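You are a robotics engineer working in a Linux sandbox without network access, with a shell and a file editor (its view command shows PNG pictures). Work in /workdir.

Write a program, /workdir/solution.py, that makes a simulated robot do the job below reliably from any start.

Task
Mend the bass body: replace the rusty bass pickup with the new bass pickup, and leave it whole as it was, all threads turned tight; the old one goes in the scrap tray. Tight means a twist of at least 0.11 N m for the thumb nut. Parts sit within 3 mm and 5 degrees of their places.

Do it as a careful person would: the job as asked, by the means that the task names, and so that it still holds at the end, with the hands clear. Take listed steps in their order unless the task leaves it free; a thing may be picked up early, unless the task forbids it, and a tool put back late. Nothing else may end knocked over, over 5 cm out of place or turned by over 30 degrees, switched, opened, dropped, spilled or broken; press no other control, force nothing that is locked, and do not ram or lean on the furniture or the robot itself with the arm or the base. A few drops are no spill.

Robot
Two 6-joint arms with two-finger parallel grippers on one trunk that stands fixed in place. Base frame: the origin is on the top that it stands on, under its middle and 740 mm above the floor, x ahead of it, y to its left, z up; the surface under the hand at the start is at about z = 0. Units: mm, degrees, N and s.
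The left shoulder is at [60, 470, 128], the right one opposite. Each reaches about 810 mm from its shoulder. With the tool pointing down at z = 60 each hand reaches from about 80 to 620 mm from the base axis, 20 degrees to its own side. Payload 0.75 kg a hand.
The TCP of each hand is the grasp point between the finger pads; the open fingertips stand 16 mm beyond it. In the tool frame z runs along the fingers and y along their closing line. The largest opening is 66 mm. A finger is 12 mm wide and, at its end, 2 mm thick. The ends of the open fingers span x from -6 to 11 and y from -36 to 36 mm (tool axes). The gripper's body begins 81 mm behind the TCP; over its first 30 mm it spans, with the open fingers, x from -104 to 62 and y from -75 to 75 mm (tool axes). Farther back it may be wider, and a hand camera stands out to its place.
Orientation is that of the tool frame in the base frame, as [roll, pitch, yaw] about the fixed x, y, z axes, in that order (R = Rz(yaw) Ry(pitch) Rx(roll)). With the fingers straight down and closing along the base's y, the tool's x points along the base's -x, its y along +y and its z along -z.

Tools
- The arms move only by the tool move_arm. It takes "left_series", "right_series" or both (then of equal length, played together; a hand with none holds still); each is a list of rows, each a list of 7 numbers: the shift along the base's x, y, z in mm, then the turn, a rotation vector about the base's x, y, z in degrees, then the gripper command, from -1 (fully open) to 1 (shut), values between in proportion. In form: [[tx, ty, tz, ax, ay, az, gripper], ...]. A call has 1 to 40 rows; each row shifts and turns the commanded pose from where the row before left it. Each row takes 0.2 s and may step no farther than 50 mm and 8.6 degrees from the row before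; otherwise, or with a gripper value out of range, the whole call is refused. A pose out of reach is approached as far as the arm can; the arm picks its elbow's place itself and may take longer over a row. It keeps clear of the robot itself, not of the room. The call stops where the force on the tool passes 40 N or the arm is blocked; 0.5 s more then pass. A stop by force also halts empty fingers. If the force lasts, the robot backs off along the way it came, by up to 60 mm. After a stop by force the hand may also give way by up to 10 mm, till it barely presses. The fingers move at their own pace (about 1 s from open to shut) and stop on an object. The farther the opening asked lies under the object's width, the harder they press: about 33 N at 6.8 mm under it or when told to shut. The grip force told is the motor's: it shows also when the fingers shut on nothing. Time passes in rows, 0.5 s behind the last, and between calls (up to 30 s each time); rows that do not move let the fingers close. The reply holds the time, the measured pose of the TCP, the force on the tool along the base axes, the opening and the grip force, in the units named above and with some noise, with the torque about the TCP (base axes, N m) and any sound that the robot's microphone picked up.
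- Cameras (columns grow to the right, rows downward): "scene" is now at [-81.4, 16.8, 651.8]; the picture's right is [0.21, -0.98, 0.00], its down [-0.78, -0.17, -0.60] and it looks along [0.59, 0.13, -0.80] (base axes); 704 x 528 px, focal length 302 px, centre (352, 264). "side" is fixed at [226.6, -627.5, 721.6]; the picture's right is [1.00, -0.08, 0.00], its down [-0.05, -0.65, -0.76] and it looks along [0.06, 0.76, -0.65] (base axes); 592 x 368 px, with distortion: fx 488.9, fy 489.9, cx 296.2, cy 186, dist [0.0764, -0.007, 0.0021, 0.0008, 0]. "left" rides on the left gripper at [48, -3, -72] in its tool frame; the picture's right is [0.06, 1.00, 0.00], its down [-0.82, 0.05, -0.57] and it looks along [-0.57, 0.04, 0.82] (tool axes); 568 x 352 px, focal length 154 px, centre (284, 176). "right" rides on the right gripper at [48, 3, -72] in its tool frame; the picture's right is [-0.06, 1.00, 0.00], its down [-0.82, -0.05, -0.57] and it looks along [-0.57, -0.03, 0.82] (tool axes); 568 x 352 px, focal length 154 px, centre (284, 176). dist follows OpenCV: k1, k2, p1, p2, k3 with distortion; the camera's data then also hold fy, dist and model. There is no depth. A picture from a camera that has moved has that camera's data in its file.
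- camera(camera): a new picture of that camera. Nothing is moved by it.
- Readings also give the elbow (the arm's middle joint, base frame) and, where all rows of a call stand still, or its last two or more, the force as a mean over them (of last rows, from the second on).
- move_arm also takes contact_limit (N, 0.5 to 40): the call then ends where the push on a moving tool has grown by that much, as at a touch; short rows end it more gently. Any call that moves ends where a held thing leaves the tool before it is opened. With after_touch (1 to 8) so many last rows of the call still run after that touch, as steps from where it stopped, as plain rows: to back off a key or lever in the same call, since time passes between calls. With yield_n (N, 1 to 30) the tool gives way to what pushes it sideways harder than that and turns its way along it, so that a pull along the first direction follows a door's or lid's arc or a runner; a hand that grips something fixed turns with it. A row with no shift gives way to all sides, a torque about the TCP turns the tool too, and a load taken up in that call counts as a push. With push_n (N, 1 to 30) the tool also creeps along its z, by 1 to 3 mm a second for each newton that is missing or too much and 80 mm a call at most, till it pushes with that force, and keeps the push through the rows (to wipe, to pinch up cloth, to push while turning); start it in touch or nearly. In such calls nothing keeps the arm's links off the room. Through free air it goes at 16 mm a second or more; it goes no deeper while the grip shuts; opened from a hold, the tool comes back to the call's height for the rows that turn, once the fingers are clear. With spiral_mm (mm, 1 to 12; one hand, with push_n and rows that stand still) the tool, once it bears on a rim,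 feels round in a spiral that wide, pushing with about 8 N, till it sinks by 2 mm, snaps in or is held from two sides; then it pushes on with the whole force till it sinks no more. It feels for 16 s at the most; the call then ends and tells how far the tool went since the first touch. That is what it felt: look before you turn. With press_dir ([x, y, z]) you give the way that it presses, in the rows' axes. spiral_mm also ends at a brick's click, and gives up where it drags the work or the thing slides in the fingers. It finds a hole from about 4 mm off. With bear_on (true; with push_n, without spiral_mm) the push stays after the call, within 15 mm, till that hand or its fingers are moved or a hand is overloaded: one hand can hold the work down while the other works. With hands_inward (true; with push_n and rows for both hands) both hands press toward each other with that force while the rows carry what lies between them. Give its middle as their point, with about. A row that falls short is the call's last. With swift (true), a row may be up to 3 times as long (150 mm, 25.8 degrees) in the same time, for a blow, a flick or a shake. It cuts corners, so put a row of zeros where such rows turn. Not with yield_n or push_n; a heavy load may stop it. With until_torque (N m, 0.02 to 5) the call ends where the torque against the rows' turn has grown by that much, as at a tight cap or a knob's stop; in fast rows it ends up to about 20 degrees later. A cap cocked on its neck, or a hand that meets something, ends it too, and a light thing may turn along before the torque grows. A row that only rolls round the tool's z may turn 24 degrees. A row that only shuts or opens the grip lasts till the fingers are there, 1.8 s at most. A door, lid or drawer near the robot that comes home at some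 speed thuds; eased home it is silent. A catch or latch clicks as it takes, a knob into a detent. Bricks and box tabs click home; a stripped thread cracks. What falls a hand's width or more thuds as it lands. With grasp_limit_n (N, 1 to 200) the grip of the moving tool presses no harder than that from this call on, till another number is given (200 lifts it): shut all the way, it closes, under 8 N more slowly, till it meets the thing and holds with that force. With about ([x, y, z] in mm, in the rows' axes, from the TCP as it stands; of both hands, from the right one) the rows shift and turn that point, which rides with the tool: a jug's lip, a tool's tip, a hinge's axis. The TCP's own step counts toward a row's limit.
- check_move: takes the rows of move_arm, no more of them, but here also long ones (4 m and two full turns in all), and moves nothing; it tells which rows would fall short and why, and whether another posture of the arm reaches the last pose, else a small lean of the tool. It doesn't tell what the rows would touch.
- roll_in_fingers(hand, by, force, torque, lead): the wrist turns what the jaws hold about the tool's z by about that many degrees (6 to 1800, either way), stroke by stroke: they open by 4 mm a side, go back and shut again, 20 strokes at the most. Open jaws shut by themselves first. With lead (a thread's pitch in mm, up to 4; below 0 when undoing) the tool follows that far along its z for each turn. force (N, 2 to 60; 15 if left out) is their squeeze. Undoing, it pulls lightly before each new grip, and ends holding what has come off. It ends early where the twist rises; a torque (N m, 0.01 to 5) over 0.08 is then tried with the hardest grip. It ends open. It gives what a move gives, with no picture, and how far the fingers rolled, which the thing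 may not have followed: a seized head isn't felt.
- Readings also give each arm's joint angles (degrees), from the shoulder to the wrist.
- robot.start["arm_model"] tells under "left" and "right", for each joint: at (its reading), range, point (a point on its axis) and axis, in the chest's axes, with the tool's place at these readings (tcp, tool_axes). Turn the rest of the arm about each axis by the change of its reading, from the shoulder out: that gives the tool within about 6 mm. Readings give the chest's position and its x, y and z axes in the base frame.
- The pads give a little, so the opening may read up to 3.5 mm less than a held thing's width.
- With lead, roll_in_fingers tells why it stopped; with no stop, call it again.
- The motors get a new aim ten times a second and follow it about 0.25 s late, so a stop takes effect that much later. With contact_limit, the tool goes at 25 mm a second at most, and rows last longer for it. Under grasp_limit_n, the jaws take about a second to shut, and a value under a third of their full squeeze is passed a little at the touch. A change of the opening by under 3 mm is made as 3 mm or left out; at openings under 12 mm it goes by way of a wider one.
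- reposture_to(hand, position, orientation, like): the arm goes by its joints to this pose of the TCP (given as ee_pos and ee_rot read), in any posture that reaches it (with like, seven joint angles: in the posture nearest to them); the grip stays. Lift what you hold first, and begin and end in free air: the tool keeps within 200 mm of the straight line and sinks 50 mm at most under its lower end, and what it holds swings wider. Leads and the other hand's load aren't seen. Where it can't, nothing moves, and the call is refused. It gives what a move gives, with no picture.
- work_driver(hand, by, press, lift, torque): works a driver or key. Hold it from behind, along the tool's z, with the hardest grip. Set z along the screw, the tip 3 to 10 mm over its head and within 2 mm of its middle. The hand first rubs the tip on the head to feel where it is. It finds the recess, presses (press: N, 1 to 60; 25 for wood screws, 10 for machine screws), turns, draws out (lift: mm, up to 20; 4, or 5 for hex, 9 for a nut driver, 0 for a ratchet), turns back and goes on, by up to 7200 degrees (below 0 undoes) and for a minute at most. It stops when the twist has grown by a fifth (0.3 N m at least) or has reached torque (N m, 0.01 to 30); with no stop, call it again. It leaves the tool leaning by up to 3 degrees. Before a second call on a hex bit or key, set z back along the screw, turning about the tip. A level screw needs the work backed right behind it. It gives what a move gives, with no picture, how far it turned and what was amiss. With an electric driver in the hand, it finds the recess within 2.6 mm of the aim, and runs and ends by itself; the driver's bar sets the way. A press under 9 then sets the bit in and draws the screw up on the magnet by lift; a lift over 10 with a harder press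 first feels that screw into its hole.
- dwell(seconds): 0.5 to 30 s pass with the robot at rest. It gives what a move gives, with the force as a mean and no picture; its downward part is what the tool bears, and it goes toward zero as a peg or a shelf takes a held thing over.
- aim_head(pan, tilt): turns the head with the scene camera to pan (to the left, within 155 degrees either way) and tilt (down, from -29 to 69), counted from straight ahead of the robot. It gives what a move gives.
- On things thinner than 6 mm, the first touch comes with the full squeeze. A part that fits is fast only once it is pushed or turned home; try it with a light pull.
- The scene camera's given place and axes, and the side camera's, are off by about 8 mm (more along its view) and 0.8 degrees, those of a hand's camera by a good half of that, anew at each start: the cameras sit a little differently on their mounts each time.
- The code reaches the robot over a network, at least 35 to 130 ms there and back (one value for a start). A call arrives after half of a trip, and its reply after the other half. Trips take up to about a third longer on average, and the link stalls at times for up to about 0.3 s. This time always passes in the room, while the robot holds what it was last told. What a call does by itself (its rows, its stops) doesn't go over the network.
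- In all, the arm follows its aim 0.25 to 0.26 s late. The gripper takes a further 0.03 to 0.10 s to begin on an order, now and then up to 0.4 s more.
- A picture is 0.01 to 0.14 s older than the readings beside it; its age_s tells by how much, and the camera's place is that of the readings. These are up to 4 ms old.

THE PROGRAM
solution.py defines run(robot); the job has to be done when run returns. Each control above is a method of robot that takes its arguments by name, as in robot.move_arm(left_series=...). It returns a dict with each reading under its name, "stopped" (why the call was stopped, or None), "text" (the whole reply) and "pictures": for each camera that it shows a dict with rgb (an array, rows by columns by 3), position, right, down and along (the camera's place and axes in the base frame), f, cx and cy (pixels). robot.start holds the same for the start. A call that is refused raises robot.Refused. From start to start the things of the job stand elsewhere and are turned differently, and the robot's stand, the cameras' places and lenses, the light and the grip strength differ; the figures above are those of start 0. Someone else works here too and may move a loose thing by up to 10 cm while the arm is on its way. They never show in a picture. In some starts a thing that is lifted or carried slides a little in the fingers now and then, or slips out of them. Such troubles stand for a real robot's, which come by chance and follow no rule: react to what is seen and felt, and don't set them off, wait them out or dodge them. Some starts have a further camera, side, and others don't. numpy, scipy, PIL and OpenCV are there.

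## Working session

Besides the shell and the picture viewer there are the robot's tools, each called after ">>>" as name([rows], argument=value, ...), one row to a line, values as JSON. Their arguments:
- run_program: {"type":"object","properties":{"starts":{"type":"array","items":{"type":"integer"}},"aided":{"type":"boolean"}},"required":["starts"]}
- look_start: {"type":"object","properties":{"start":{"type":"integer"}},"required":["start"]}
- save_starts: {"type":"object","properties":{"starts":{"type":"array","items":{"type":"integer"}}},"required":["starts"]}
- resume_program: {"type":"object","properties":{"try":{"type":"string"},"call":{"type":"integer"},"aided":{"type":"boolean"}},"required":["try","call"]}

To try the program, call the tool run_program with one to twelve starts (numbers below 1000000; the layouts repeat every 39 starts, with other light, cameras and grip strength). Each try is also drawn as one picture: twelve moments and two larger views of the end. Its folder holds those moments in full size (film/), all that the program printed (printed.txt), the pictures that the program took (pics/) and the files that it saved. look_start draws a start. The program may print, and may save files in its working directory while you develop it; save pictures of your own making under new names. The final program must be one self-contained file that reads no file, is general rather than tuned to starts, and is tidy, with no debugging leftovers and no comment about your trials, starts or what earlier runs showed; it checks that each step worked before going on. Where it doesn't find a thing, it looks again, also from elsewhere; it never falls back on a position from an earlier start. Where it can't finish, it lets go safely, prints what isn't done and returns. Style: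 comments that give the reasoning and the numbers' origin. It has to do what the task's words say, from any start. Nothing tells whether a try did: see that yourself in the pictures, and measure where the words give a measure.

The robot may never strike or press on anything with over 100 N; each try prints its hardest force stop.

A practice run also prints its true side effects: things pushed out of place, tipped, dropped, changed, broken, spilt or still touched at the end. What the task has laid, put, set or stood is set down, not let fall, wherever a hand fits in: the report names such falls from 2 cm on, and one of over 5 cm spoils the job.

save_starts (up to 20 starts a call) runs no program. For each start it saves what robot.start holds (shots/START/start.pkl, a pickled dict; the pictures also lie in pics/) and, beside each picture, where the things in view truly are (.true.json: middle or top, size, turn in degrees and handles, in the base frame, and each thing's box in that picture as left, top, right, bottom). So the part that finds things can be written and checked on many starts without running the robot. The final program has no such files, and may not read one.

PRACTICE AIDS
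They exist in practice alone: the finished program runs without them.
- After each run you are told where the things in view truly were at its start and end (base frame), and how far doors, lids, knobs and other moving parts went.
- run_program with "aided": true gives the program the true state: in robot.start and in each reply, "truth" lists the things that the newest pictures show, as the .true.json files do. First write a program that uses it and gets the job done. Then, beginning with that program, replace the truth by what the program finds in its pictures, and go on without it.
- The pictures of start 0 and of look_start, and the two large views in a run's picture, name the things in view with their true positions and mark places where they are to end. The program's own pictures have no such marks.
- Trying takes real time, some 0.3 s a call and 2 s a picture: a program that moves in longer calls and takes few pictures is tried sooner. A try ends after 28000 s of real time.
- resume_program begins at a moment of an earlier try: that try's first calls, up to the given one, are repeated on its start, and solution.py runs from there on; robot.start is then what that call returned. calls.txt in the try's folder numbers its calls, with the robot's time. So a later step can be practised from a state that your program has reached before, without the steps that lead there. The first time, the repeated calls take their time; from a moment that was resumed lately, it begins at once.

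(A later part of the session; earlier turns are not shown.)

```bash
        H[[0, 1, 0, 1, 5], [12, 13, 14, 14, 14]] = -1, -1, y, -x, -1
        self.doubt += np.diag(np.r_[[0.02] * 12, 0.5, 0.5, 0.15] ** 2)     # the body slides as it is worked on
        gain = self.doubt @ H.T @ inv(H @ self.doubt @ H.T + np.diag([1.5, 1.5, 2, 0.5, 0.5, 0.3]) ** 2)
        change = gain @ apart(seen, arm.modelled)
        self.doubt -= gain @ H @ self.doubt
        self.body.local = nudged(self.body.pose, [*change[12:14], 0, 0, 0, change[14]])
        for each, part in zip(self.arms, (change[:6], change[6:12])):
            each.offsets += part
            each.reckon()
        arm.rest_error, arm.has_looked = apart(self.body.pose @ on_body, arm.modelled), True
        arm.reckon()

    def refit(self, thing, picture):
        """Correct a thing's pose by its outline; False, and no change, if it isn't there."""
        if thing.on in self.arms:
            # Between the jaws it can only slide, and swing about their closing line.
            pivot = thing.on.pose @ at(z=TIP)
            sigma = [1.5, 0.5, 1.5, 0, 0, 0] if thing.round else [4, 0.5, 3, 1, 5, 0.7]
        else:
            # Small round parts tell nothing of their depth. For the others, height and tilt take up
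            # the camera's error.
            pivot = thing.pose
            sigma = [4, 4, 0.3, 0, 0, 0] if thing.round else [5, 5, 3, 1.5, 1.5, 5]
        motion, hits = picture.fit_things([thing], self.things, pivot, sigma, (8, 5, 3, 2, 2))
        found = share(hits) > 0.55 and hits.sum() > 12
        if found:
            thing.put(motion @ thing.pose, thing.on, thing.seated)
        return found

    def candidates(self, thing, picture, centre, half):
        """Poses in which `thing` may lie within `half` of `centre`, the likeliest first."""
        held = [arm.load for arm in self.arms if arm.load]
        others = [t for t in self.things if t not in (thing, self.body, self.guard, self.tray, *held)]
        found = []
        for floor in (0.0,) if thing is self.tray else (0.0, POCKET_FLOOR, BODY_TOP):
            for score, pose in picture.search(thing.sign, centre, floor, half, held):
                height = 0.0 if thing is self.tray else self.ground(pose)[1]
                # The true parts score 0.5 to 0.9, in the scene camera's coarse pictures from 0.4.
                if score > 0.4 and abs(height - floor) < 5 and all(aside(pose, t.pose) > 18 for t in others):
                    found.append((score, level(pose, height)))
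        return [pose for _, pose in sorted(found, key=lambda item: -item[0])]

    def spot(self, thing, picture, centre, half=130):
        """Search a hand's picture for a loose thing, and take the first place where its outline fits."""
        before = thing.on, thing.local
        for pose in self.candidates(thing, picture, centre, half)[:3]:
            thing.put(pose, None if thing is self.tray else self.ground(pose)[0])
            if self.refit(thing, picture):
                return True
        thing.on, thing.local = before
        return False
E
cat > src/60_job.py <<'E'


# --------------------------------------------------------------------------
# Handling: finding, taking, carrying, putting down and fitting in
# --------------------------------------------------------------------------

CLEAR = 70.0        # the highest thing on the bass, the knob, ends at 63


class Hands(Cell):
    def hand_at(self, pose, tips):
        return level(pose, tips + TIP) @ DOWN

    def travel(self, arm, target):
        """Take the empty hand to a pose above everything."""
        if arm.tips < CLEAR - 5:
            arm.rise(CLEAR + 5 - arm.tips)
        arm.go(arm.leaned(target))

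    def withdraw(self, arm):
        """Out of the other hand's way, and out of the head's view of the bass."""
        self.travel(arm, at(250, 0.6 * arm.shoulder[1], 200) @ DOWN)

    def handiest(self, arm, poses, grip):
        """Of poses that are as good as each other, the one that leaves the wrist the most roll."""
        return min(poses, key=lambda pose: abs(arm.joints_for(pose @ grip)[ROLL]))

    def places_to_look(self, thing, arm):
        """Where it was last, then what the head sees, then all the table within the arm's reach."""
        last = thing.pose if thing in self.things else None
        if last is not None:
            yield last
            self.withdraw(arm)
        centre, half = (last[:2, 3], 150) if last is not None else (self.body.pose[:2, 3], 520)
        yield from self.candidates(thing, self.picture("scene"), centre, half)[:3]
        stations = [at(x, y) for x in (170, 310, 450) for y in (-160, 0, 160, 320)]
        for station in sorted(stations, key=lambda s: aside(s, arm.pose if last is None else last)):
            if arm.reaches(self.hand_at(station, 130)) and (last is None or aside(station, last) < 220):
                yield station

    def find(self, thing, arm):
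        """Find a loose thing with a hand's camera, which sees best on its own side of the fingers."""
        for place in self.places_to_look(thing, arm):
            self.travel(arm, self.hand_at(at(place[0, 3] + 15, place[1, 3]), max(place[2, 3] + 55, 90)))
            if self.spot(thing, self.look(arm), place[:2, 3]):
                return
        raise Trouble(f"the {thing.name} is nowhere to be seen")

    def take(self, thing, arm, wound=None):
        """Shut the jaws on a thing. A nut is taken with the wrist `wound` so far, ready for a stroke."""
        arm.opening = thing.width + 16
        if not thing.seated:
            self.find(thing, arm)
        grip = thing.hold @ at(z=TIP) @ DOWN
        above = thing.height - thing.hold[2, 3] + 10
        if wound is not None:
            q = arm.joints_for(thing.pose @ grip)
            thing.local = thing.local @ at(yaw=wound - q[ROLL] * arm.handed)
        elif thing.round:
            thing.put(level(at(*thing.pose[:2, 3], 0, yaw_of(self.body.pose)), thing.pose[2, 3]), thing.on, thing.seated)
        elif thing is not self.guard and not thing.seated:
            thing.put(self.handiest(arm, [thing.pose, thing.pose @ at(yaw=180)], grip), thing.on)
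        # If the arm has to lean to lift the thing, it leans about the closing line from the start.
        lifted = at(z=35) @ thing.pose
        grip = inv(lifted) @ arm.leaned(lifted @ grip, (lifted @ grip)[:3, 1])

        def visit(height, pace):
            arm.go(at(z=height) @ thing.pose @ grip, pace)
            picture = self.look(arm)
            if not thing.seated and not self.refit(thing, picture):
                raise Mishap(f"the {thing.name} is no longer where it was seen")
            return aside(thing.pose @ grip, arm.pose)

        if aside(thing.pose @ grip, arm.pose) > 25:
            self.travel(arm, at(z=max(above, CLEAR + 5 - (thing.pose @ thing.hold)[2, 3])) @ thing.pose @ grip)
        # The open jaws clear the thing by 8 mm; half of that must be left before they go down.
        if not any(visit(above, 10) < 4 for _ in range(4)):
            raise Mishap(f"the hand doesn't come to rest over the {thing.name}")
        visit(1, 5)
        arm.settle(thing.pose @ grip)
        arm.jaws(0)
        if abs(arm.gap - thing.width) > 3.5:
            thing.seated = False
            raise Mishap(f"the jaws missed the {thing.name}")
        thing.put(thing.pose, arm, thing.seated)
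        thing.local = at(y=-(thing.local @ thing.hold)[1, 3]) @ thing.local     # the jaws centre it

    def let_go(self, thing, support, seated=False):
        arm = thing.on
        thing.put(thing.pose, support, seated)
        arm.jaws(thing.width + 16)
        arm.rise(thing.height - thing.hold[2, 3] + 10)

    def bring(self, thing, goal, height):
        """Lift a held thing to `height` and carry it level until it is over `goal`."""
        arm = thing.on
        thing.seated = False
        if thing.pose[2, 3] < height - 3:
            arm.go(arm.leaned(level(thing.pose, height) @ inv(thing.local)), 4)
        arm.go(arm.leaned(level(goal, height) @ inv(thing.local)), 12)

    def hover(self, thing, goal, height, **bounds):
        """Bring a held thing to rest `height` above `goal()`, so that a dip will land it there."""
        arm = thing.on
        for final in (False, True):
            target = arm.before_dip(goal() @ inv(thing.local), height)
            if final:
                return arm.settle(target, about=thing.local[2, 3], **bounds)
            arm.go(at(z=2) @ target, 5)
            self.refit(thing, self.look(arm))

    def lay(self, thing, support, goal):
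        """Set a held thing down. The hand aims 4 mm too deep, so the thing stands before it is let go."""
        self.hover(thing, goal, 4, sideways=2, upward=2, turn=2)
        thing.on.dip(thing.pose[2, 3] - goal()[2, 3] + 4)
        arm = thing.on
        self.let_go(thing, support)
        thing.put(level(thing.pose, goal()[2, 3]), support)
        return arm

    def fit_in(self, thing, place, rim, depth, slack, **bounds):
        """Lower a held thing over `place` on the body, past a rim, to within `slack` of `depth`.

        It goes down with a few newtons, and feels round only where it is held up: feeling round
        in a hole would drag the body about.
        """
        arm = thing.on
        self.hover(thing, lambda: level(self.body.pose @ place, rim), 3, sideways=0.8, upward=1.2, **bounds)
        arm.dip(thing.pose[2, 3] - rim + 3)
        searches = 0
        while thing.pose[2, 3] > depth + slack:
            before = thing.pose[2, 3]
            arm.bear(5)
            if thing.pose[2, 3] > max(before - 1.2, depth + slack):
                if searches == 2:
                    raise Mishap(f"the {thing.name} didn't go in")
                arm.feel()
                searches += 1

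    def attempt(self, arm, step, *arguments):
        """Do a step, and begin it again from what is then seen and felt if it goes amiss."""
        for _ in range(6):
            try:
                return step(*arguments)
            except Mishap as mishap:
                print(f"{mishap}; trying again")
                self.back_off(arm)
        raise Trouble("it went amiss six times")

    def back_off(self, arm):
        try:
            if arm.load and arm.load.seated:
                arm.load.put(arm.load.pose, self.body, True)
            if not arm.load:
                arm.jaws(max(arm.gap + 10, 32))
            arm.rise(np.clip(CLEAR + 5 - (arm.load.pose[2, 3] if arm.load else arm.tips), 5, 30), 5)
        except Mishap as mishap:
            print(mishap)


# --------------------------------------------------------------------------
# The job
# --------------------------------------------------------------------------

STROKE = 162.0      # the wrist rolls 170 degrees either way
# Small parts wait on the body's flat top, beside the pickguard, and in the neck pocket.
KNOB_PARK, NUT_PARKS = (-60, 138, BODY_TOP), [(72, 135, BODY_TOP), (*POCKET, POCKET_FLOOR)]


class Job(Hands):
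    def nearer(self, xy):
        return min(self.arms, key=lambda arm: norm(carry(self.body.pose, [*xy, 0]) - arm.shoulder))

    def survey(self):
        for arm in self.arms:
            picture = Picture(self.robot.start["pictures"][arm.name])
            for _ in range(4):
                arm.mount = find_mount(picture, arm.read, arm.gap)
                if arm.mount is not None:
                    break
                arm.go(at(x=-30) @ arm.pose @ at(yaw=25))       # the fingers need a lighter ground
                picture = self.picture(arm.name)
            else:
                raise Trouble(f"the {arm.name} camera doesn't show its fingers")
        scene = Picture(self.robot.start["pictures"]["scene"])
        for _ in range(3):
            score, self.body.local = scene.search(BASS_SIGN, (330, 0), 0, 300)[0]
            if score > 0.45 and self.size_up():
                break
            for arm in self.arms:
                self.withdraw(arm)
            scene = self.picture("scene")
        else:
            raise Trouble("the bass body is nowhere to be seen")
        self.guard_park = self.free_spot(scene)

    def size_up(self):
        """Look at the bass with both hands, and tell the rusty pickup from the sound one."""
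        seats = [(self.guard, 0, 0, BODY_TOP), (self.knob, *SHAFT, GUARD_TOP)]
        seats += [(nut, *stud, GUARD_TOP) for nut, stud in zip(self.nuts, STUDS)]
        for thing, *seat in seats:
            thing.put(self.body.pose @ at(*seat), self.body, True)
        for arm, other in (self.arms[::-1], self.arms):
            self.withdraw(other)
            self.travel(arm, self.hand_at(self.body.pose @ at(20, 0.05 * arm.shoulder[1]), 140))
            picture = self.look(arm)
            if not picture.sure:
                return False

        def rust(cavity):
            top = picture.from_above(carry(self.body.pose, [*cavity, 0]), PICKUP_TOP, 12, 2)[1]
            return np.mean(np.log(top[..., 0] + 10) - np.log(top[..., 2] + 10))

        sound, self.cavity = sorted(CAVITIES, key=rust)
        self.good.put(self.body.pose @ at(*sound, CAVITY_FLOOR), self.body, True)
        self.old.put(self.body.pose @ at(*self.cavity, CAVITY_FLOOR), self.body, True)
        return True

    def free_spot(self, scene):
        """A bare piece of table for the pickguard, near the body and on the right arm's side."""
        points, colours, seen = scene.from_above((150, -200), 0, 320, 4)
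        soft = cv2.GaussianBlur(np.log(colours + 10), (0, 0), 1)
        edges = np.hypot(*np.gradient(soft, axis=(0, 1))).max(-1) > 0.05
        room = np.zeros((81, 81), np.float32)
        turned = curve(GUARD_LINE, 80) @ self.body.pose[:2, :2].T
        cv2.fillPoly(room, [np.int32(turned / 4 + 40.5)], 1)
        clutter = cv2.filter2D(np.float32(edges | ~seen), -1, cv2.dilate(room, np.ones((7, 7))))
        way = norm(points[..., :2] - self.body.pose[:2, 3], axis=2)
        cost = np.where((np.abs(points[..., :2] - (150, -200)) < 150).all(-1), clutter + 0.1 * way, np.inf)
        cell = np.unravel_index(cost.argmin(), cost.shape)
        return at(*points[cell][:2], 0 if clutter[cell] < 40 else CLEAR, yaw_of(self.body.pose))

    def park(self, thing, spot, height):
        def goal():
            return at(*carry(self.body.pose, spot), yaw_of(thing.pose))

        self.bring(thing, goal(), height)
        self.lay(thing, self.body, goal)

    def knob_off(self, arm):
        knob = self.knob
        if knob.on is not arm:
            if knob.seated:
                self.pull_knob(arm, self.arms[arm is self.left])
            else:
                self.take(knob, arm)
        self.park(knob, KNOB_PARK, SHAFT_TOP + 8)

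    def pull_knob(self, arm, helper):
        """The pull would lift the body, so the other hand holds it down, leaning out of the way."""
        def post(tips):
            return self.body.pose @ at(-62, -35, tips) @ twist([0, 0, 0, 30, 0, 0]) @ DOWN @ at(z=-TIP)

        self.take(self.knob, arm)
        helper.opening = 0
        self.travel(helper, post(100))
        try:
            self.look(helper)
            helper.go(post(GUARD_TOP + 8), 8)
            self.look(helper)
            helper.dip(helper.tips - GUARD_TOP + 2)
            helper.bear(20)
            start = arm.tips
            for pull in range(8, 40, 4):
                arm.bear(-pull)
                if arm.tips > start + 5:
                    break
            else:
                raise Mishap("the volume knob didn't come off")
            self.knob.seated = False
            arm.go(level(self.knob.pose, SHAFT_TOP + 8) @ inv(self.knob.local), 5)
        finally:
            helper.go(post(100), 10)
            self.withdraw(helper)

    def unscrew(self, nut, arm, stud, spot):
        """Turn a nut stroke by stroke under a light pull, which lifts it as soon as it is free."""
        for _ in range(14):     # its 6.4 turns of thread take 8 strokes
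            if nut.on is not arm:
                self.take(nut, arm, -STROKE if nut.seated else None)
            if not nut.seated:
                return self.park(nut, spot, STUD_TOP + 8)
            start, height = arm.tips, nut.pose[2, 3]
            arm.bear(-3)
            arm.roll(2 * STROKE)
            arm.bear(-7)
            if arm.tips > start + 3:
                nut.seated = False
                arm.rise(STUD_TOP + 8 - nut.pose[2, 3], 5)
                arm.roll(-arm.wound)
            else:
                self.end_stroke(nut, stud, min(height + PITCH * 0.88, THREAD_TOP), -STROKE)
        raise Trouble("a thumb nut doesn't come off")

    def end_stroke(self, nut, stud, height, wound):
        """Let go of a nut on its stud, and wind the wrist back above it."""
        arm = nut.on
        arm.bear(0)
        self.let_go(nut, self.body, True)
        nut.local = at(*stud, height)
        arm.roll(wound - arm.wound)

    def guard_off(self):
        guard, arm = self.guard, self.right
        if guard.on is not arm:
            self.take(guard, arm)
        self.bring(guard, self.guard_park, CLEAR)
        if self.guard_park[2, 3] == 0:
            # It rests on the table but stays in the hand, which keeps its place in the fingers known.
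            arm.go(level(self.guard_park, 5) @ inv(guard.local), 6)
            arm.dip(guard.pose[2, 3] + 1)

    def scrap(self):
        old, arm, tray = self.old, self.left, self.tray

        def goal():
            options = [level(tray.pose, TRAY_FLOOR) @ at(yaw=yaw) for yaw in (90, -90)]
            return self.handiest(arm, options, inv(old.local))

        if tray not in self.things:
            self.find(tray, arm)
        if old.on is not arm:
            self.take(old, arm)
        for _ in range(4):
            self.bring(old, goal(), CLEAR)
            before = tray.pose
            if not self.spot(tray, self.look(arm), before[:2, 3]):
                self.lose_tray()
            elif aside(before, tray.pose) < 10:
                return self.lay(old, tray, goal)
        raise Mishap("the scrap tray isn't under the hand")

    def lose_tray(self):
        self.bring(self.old, self.body.pose @ at(0, 120), CLEAR)
        for pose in self.candidates(self.tray, self.picture("scene"), self.tray.pose[:2, 3], 200)[:1]:
            self.tray.put(pose, None)

    def new_in(self):
        new, arm, seat = self.new, self.left, at(*self.cavity)
        if new.on is not arm:
            self.take(new, arm)
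        self.bring(new, self.body.pose @ seat, CLEAR)
        self.refit(new, self.look(arm))
        # Half a degree moves its ends by 0.4 mm.
        self.fit_in(new, seat, BODY_TOP, CAVITY_FLOOR, 3, lean=1.2, turn=0.6)
        arm.bear(6)
        self.let_go(new, self.body, True)
        new.local = at(*self.cavity, CAVITY_FLOOR)

    def guard_on(self):
        guard, arm = self.guard, self.right
        if guard.on is not arm:
            self.take(guard, arm)
        # The guard hides the body from the hand's camera, so the hand first looks from beside it.
        self.bring(guard, self.body.pose @ at(x=-110), CLEAR)
        self.refit(guard, self.look(arm))
        self.bring(guard, self.body.pose, CLEAR)
        self.fit_in(guard, np.eye(4), SHAFT_TOP, BODY_TOP, 2.5, lean=0.8, turn=0.4)
        arm.bear(4)
        self.let_go(guard, self.body, True)
        guard.local = at(z=BODY_TOP)

    def start_thread(self, nut, arm, stud):
        if nut.on is not arm:
            self.take(nut, arm)
            self.refit(nut, self.look(arm))
        self.bring(nut, at(*carry(self.body.pose, [*stud, 0])[:2], 0, yaw_of(nut.pose)), STUD_TOP + 8)
        arm.roll(STROKE - arm.wound)
        self.fit_in(nut, at(*stud, 0, yaw_of(inv(self.body.pose) @ nut.pose)), STUD_TOP, THREAD_TOP, 1.3, turn=4)
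        arm.bear(5)
        arm.roll(-2 * STROKE)
        start = arm.tips
        arm.bear(-6)
        if arm.tips > start + 2:
            raise Mishap("the thumb nut's thread didn't catch")
        self.end_stroke(nut, stud, THREAD_TOP - PITCH * 0.88, STROKE)

    def screw_down(self, nut, arm, stud):
        """Run a nut down until the twist rises, then tighten it."""
        for _ in range(14):
            self.take(nut, arm, STROKE)
            height = max(nut.pose[2, 3] - PITCH * 0.88, GUARD_TOP)
            arm.bear(1)
            if arm.roll(-2 * STROKE, 12, until_torque=0.1):
                twist_felt = self.tighten(arm)
                if twist_felt:
                    self.let_go(nut, self.body, True)
                    nut.local = at(*stud, GUARD_TOP)
                    return print(f"thumb nut tightened with {twist_felt:.2f} N m")
            self.end_stroke(nut, stud, height, STROKE)
        raise Trouble("a thumb nut doesn't get tight")

    def tighten(self, arm):
        """Turn on in small steps until the twist is twice the 0.11 N m asked for; None if it isn't.

        The twist grows by 0.0125 N m a degree, its reading is off by up to 0.06, and the fingers
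        slip at about 0.4. The jaws must open with the twist still on, or they would undo it.
        """
        felt = [0.0]
        while len(felt) < 16 and arm.wound > -STROKE - 2:
            arm.roll(-4)
            felt.append(arm.torque)
            if np.mean(felt[-2:]) > 0.24 or (len(felt) > 6 and np.mean(felt[-5:]) > 0.18):
                return np.mean(felt[-2:])
        return None

    def knob_on(self, arm):
        knob = self.knob
        if knob.on is not arm:
            self.take(knob, arm)
            self.refit(knob, self.look(arm))
        self.heard = ""
        self.bring(knob, self.body.pose @ at(*SHAFT), SHAFT_TOP + 8)
        # It slips on freely but for the last 2 mm. A hard push before that would tip it over.
        self.fit_in(knob, at(*SHAFT), SHAFT_TOP - 1, GUARD_TOP + 2, 4)
        for push in range(8, 32, 4):
            if "snap" in self.heard or arm.tips < GUARD_TOP + 1:
                break
            arm.bear(push)
        arm.bear(2)
        self.let_go(knob, self.body, True)
        knob.local = at(*SHAFT, GUARD_TOP)

    def press_knob(self, arm):
        """If it slid in the fingers before it snapped home, the shut fingertips press on its top."""
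        top = GUARD_TOP + 22
        arm.go(self.hand_at(self.knob.pose, top + 8), 5)
        arm.jaws(0)
        self.look(arm)
        arm.settle(arm.before_dip(self.hand_at(self.knob.pose, top) @ at(x=-2.5), 4))
        arm.dip(7)
        for push in range(12, 44, 4):
            if "snap" in self.heard:
                break
            arm.bear(push)
        arm.rise(15)
        if "snap" not in self.heard:
            raise Mishap("the volume knob didn't snap home")

    def steps(self):
        """The steps in their order, each with its name and with the arm that does it."""
        arm = self.nearer(SHAFT)
        yield "take the volume knob off", arm, self.knob_off, arm
        for nut, stud, spot in zip(self.nuts, STUDS, NUT_PARKS):
            arm = self.nearer(stud)
            yield "take a thumb nut off", arm, self.unscrew, nut, arm, stud, spot
        yield "lift the pickguard off", self.right, self.guard_off
        yield "put the rusty pickup in the scrap tray", self.left, self.scrap
        yield "put the new pickup in", self.left, self.new_in
        yield "put the pickguard back", self.right, self.guard_on
        for nut, stud in list(zip(self.nuts, STUDS))[::-1]:
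            arm = self.nearer(stud)
            yield "put a thumb nut back", arm, self.start_thread, nut, arm, stud
            yield "tighten that thumb nut", arm, self.screw_down, nut, arm, stud
        arm = self.nearer(SHAFT)
        yield "put the volume knob back", arm, self.knob_on, arm
        yield "press the volume knob home", arm, lambda: "snap" in self.heard or self.press_knob(arm)

    def work(self, first=0):
        for index, (name, arm, step, *arguments) in list(enumerate(self.steps()))[first:]:
            self.stage = index, name
            other = self.arms[arm is self.left]
            if not other.load and aside(other.pose, self.body.pose) < 230:
                self.withdraw(other)
            self.attempt(arm, step, *arguments)
        for arm in self.arms:
            self.withdraw(arm)


def run(robot):
    job = Job(robot)
    job.survey()
    job.work()
E
python3 - <<'E'
s=open('/workdir/src/40_arm.py').read()
s=s.replace('''        return self.q[ROLL] * np.sign(self.slopes[5, ROLL])
''','''        return self.q[ROLL] * self.handed
''').replace('''        self.take(start)
''','''        self.take(start)
        self.handed = np.sign(self.slopes[5, ROLL])
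''')
open('/workdir/src/40_arm.py','w').write(s)
s=open('/workdir/src/30_vision.py').read()
s=s.replace('''        self.masked = np.zeros(self.rgb.shape[:2], np.uint8)
''','''        self.masked = np.zeros(self.rgb.shape[:2], np.uint8)
        self.sure = False       # whether the bass in it has told the camera's pose
''')
open('/workdir/src/30_vision.py','w').write(s)
E
cat > dev/harness.py <<'E'

# ---- DEV HARNESS ----
import traceback, pickle, os, sys, glob, builtins
np.set_printoptions(precision=1, suppress=True, linewidth=200)
class Dev:
    n = 0; log = []; states = {}; truth = None; out = None; t = 0
def say(*a): print(*a, file=Dev.out, flush=True)
def tw(T): return np.r_[T[:3, 3], Rot.from_matrix(T[:3, :3]).as_rotvec(degrees=True)]
def fm(v, d=1): return ' '.join(f'{x:.{d}f}'.replace('-0.0', '0.0') for x in v)
def tipstr(job, arm):
    B = inv(job.body.pose) if job.body.local is not None else np.eye(4)
    T = B @ (arm.load.pose if arm.load else arm.pose @ at(z=TIP) @ DOWN)
    return f"{'*' if arm.load else ''}[{fm(T[:3, 3])}|{fm(np.r_[np.degrees(T[:2, 2]), yaw_of(T)])}]"
SKIP = ('left_', 'right_', 'chest', 'head pan', 't:', 'left joints', 'right joints')
_call, _picture, _look, _refit, _cand, _ft, _attempt = Cell.call, Cell.picture, Cell.look, Cell.refit, Cell.candidates, Picture.fit_things, Hands.attempt
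def snapshot(job):
    objs = list(job.arms) + job.all; ref = lambda o: None if o is None else objs.index(o)
    return dict(arms=[{k: v for k, v in vars(a).items() if k != 'cell'} for a in job.arms],
                job={k: v for k, v in vars(job).items() if k in ('doubt', 'heard', 'cavity', 'guard_park', 'stage')},
                things=[(ref(t.on), t.local, t.seated) for t in job.all])
def unpack(job, s):
    objs = list(job.arms) + job.all; vars(job).update(s['job'])
    for a, d in zip(job.arms, s['arms']): vars(a).update(d)
    for t, (on, t.local, t.seated) in zip(job.all, s['things']): t.on = None if on is None else objs[on]
def who():
    f = [f.name for f in traceback.extract_stack()[:-2] if f.name not in ('play', 'move', 'aim_at', 'dlook', '<genexpr>')]
    return '.'.join(f[-2:])
def dcall(self, control, **a):
    Dev.states[Dev.n] = pickle.dumps(snapshot(self))
    r = _call(self, control, **a); Dev.n += 1; Dev.t = r['t']
    h = a.get('hand') or ('left' if 'left_series' in a else 'right'); arm = self.arms[h == 'right']
    extra = ' | '.join(l for l in r['text'].split('\n') if not l.startswith(SKIP)).replace('; the commanded pose is now the measured one', '!')
    say(f"{Dev.n} {h[0].upper()} {who()} {tipstr(self, arm)} F[{fm(arm.force, 0)}] M{arm.torque} g{arm.gap} {extra}")
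    Dev.log.append(dict(n=Dev.n, control=control, a=a, r={k: v for k, v in r.items() if k != 'pictures'}))
    return r
def dpicture(self, camera):
    Dev.states[Dev.n] = pickle.dumps(snapshot(self))
    r = self.robot.camera(camera=camera); Dev.n += 1; Dev.truth = r.get('truth')
    Dev.log.append(dict(n=Dev.n, control='camera', camera=camera, pic=r['pictures'][camera], truth=Dev.truth))
    return Picture(r['pictures'][camera])
def dlook(self, arm):
    Dev.hits = ''; before = inv(self.body.pose) @ arm.pose @ at(z=TIP); p = _look(self, arm)
    say(f"{Dev.n}   look [{fm(apart(inv(self.body.pose) @ arm.pose @ at(z=TIP), before))}]{Dev.hits} {'' if p.sure else 'UNSURE'}")
    return p
def dft(self, things, *a, **k):
    m, h = _ft(self, things, *a, **k); Dev.hits += f' {h.sum()}/{len(h)}'
    return m, h
def drefit(self, thing, picture, *a):
    Dev.hits = ''; before = thing.pose; ok = _refit(self, thing, picture, *a)
    say(f"{Dev.n}   refit {thing.name} [{fm(apart(thing.pose, before))}]{Dev.hits} {'' if ok else 'FAILED'}")
    return ok
def dcand(self, thing, *a, **k):
    c = _cand(self, thing, *a, **k); say(f"{Dev.n}   cand {thing.name}", *[f'[{fm(p[:3, 3], 0)} {yaw_of(p):.0f}]' for p in c[:4]]); return c
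def dattempt(self, arm, step, *a):
    say('==', Dev.n, self.stage); Dev.marks.append(Dev.n); return _attempt(self, arm, step, *a)
def print(*a, **k):
    if k: return builtins.print(*a, **k)
    builtins.print(f'[{Dev.n}]', *a); say('!!', *a)
Dev.hits = ''; Dev.marks = []
Cell.call, Cell.picture, Cell.look, Cell.refit, Cell.candidates, Picture.fit_things, Hands.attempt = dcall, dpicture, dlook, drefit, dcand, dft, dattempt
def restore(job, run, n):
    unpack(job, pickle.loads(pickle.load(open(glob.glob(f'/workdir/runs/{run}*')[0] + '/log.pkl', 'rb'))['states'][n])); Dev.n = n
    for a in job.arms: a.take(job.robot.start)
_run, _init = run, Cell.__init__
def dinit(self, robot): _init(self, robot); Dev.job = self
Cell.__init__ = dinit
def run(robot):
    Dev.out = open('trace.txt', 'w'); Dev.n = 0; Dev.log = []; Dev.states = {}; Dev.marks = []
    try:
        if 'exp' in globals(): j = Job(robot); exp(j, *j.arms)
        else: _run(robot)
    finally:
        Dev.states[Dev.n] = pickle.dumps(snapshot(Dev.job)); builtins.print('steps at', *Dev.marks)
        pickle.dump(dict(log=Dev.log, states=Dev.states, start=robot.start), open('log.pkl', 'wb'))
E
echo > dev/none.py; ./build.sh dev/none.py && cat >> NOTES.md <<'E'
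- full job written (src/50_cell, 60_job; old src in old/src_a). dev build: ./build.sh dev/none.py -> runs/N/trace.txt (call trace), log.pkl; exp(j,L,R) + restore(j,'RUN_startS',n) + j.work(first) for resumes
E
cat > /tmp/t4.py <<'E'
import sys; sys.path.insert(0,'/workdir')
import pickle,json,time,numpy as np
from solution import *
class Rb: pass
for s in range(0,39):
    r=Rb(); r.start=pickle.load(open(f'shots/{s}/start.pkl','rb')); P=Picture(r.start['pictures']['scene']); j=Job(r)
    f=P.search(BASS_SIGN,(330,0),0,300); j.body.local=f[0][1]
    print(s,f'{f[0][0]:.2f}/{f[1][0]:.2f}',fm(tw(f[0][1])[[0,1,5]],0),'|',fm(j.free_spot(P)[:3,3],0),end=' ;; ' if s%3<2 else '\n')
E
python3 /tmp/t4.py
```

```text
0 0.44/0.30 345 -33 0 | 94 -176 0 ;; 1 0.57/0.31 345 -33 0 | 114 -176 0 ;; 2 0.54/0.30 339 -27 0 | 102 -164 0
3 0.54/0.32 345 -27 0 | 102 -168 0 ;; 4 0.52/0.32 339 -39 0 | 94 -180 0 ;; 5 0.48/0.31 345 -33 0 | 102 -172 0
6 0.50/0.32 345 -33 0 | 102 -180 0 ;; 7 0.54/0.31 339 -21 0 | 106 -144 70 ;; 8 0.49/0.33 351 -21 0 | 106 -156 0
9 0.48/0.31 351 -27 0 | 102 -168 0 ;; 10 0.52/0.30 339 -33 0 | 98 -176 0 ;; 11 0.46/0.30 345 -21 0 | 94 -164 0
12 0.54/0.37 333 -33 0 | 94 -176 0 ;; 13 0.57/0.30 339 -9 0 | 110 -156 0 ;; 14 0.56/0.31 333 -39 0 | 110 -124 70
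15 0.54/0.30 351 -15 0 | 118 -152 70 ;; 16 0.51/0.29 333 -33 0 | 90 -176 0 ;; 17 0.42/0.31 357 -21 0 | 110 -172 0
18 0.49/0.32 339 -33 0 | 98 -172 0 ;; 19 0.56/0.31 333 -21 0 | 90 -156 0 ;; 20 0.55/0.38 327 -33 0 | 82 -172 0
21 0.56/0.32 327 -27 0 | 90 -168 0 ;; 22 0.51/0.32 333 -27 0 | 94 -168 0 ;; 23 0.59/0.31 327 -27 0 | 98 -160 70
24 0.52/0.31 345 -27 0 | 102 -168 0 ;; 25 0.57/0.33 351 27 0 | 110 -152 70 ;; 26 0.46/0.31 345 -27 0 | 98 -172 0
27 0.53/0.31 333 -27 0 | 94 -164 0 ;; 28 0.46/0.32 357 -21 0 | 110 -164 0 ;; 29 0.50/0.31 339 -15 0 | 98 -164 0
30 0.51/0.32 339 -27 0 | 110 -148 70 ;; 31 0.56/0.31 327 -39 0 | 86 -180 0 ;; 32 0.58/0.31 327 -27 0 | 90 -164 0
33 0.52/0.31 333 -21 0 | 94 -160 0 ;; 34 0.55/0.32 327 -33 0 | 90 -168 0 ;; 35 0.48/0.31 345 -39 0 | 94 -180 0
36 0.52/0.32 345 -33 0 | 102 -172 0 ;; 37 0.51/0.32 345 -21 0 | 102 -160 0 ;; 38 0.56/0.35 345 -21 0 | 110 -156 0
```

```bash
cd /workdir; ls; cat build.sh; wc -l src/*.py dev/*.py
```

```text
__pycache__
armfit.py
ba.pkl
ba.py
ba2.py
ba3.py
ba4.py
build.sh
dev
dev0.py
fing.py
fing2.pkl
fing2.py
kin.py
lead.py
m.py
old
p.sh
pics
poses.pkl
pv.py
runs
shots
solution.py
src
start0
v
vis0.py
#!/bin/sh
cd /workdir; if [ $# -gt 0 ]; then cat src/*.py dev/harness.py "$@" > solution.py; else cat src/*.py > solution.py; fi; python3 -m py_compile solution.py
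  187 src/10_geom.py
  107 src/20_parts.py
  170 src/30_vision.py
  231 src/40_arm.py
  143 src/50_cell.py
  473 src/60_job.py
   12 dev/e1.py
   10 dev/e10.py
   18 dev/e11.py
   15 dev/e12.py
   17 dev/e13.py
   20 dev/e14.py
   11 dev/e2.py
   17 dev/e3.py
   31 dev/e4.py
   18 dev/e5.py
   11 dev/e6.py
   38 dev/e7.py
   49 dev/e8.py
   11 dev/e9.py
   74 dev/harness.py
   41 dev/lib.py
    1 dev/none.py
   12 dev/setup0.py
 1717 total
```

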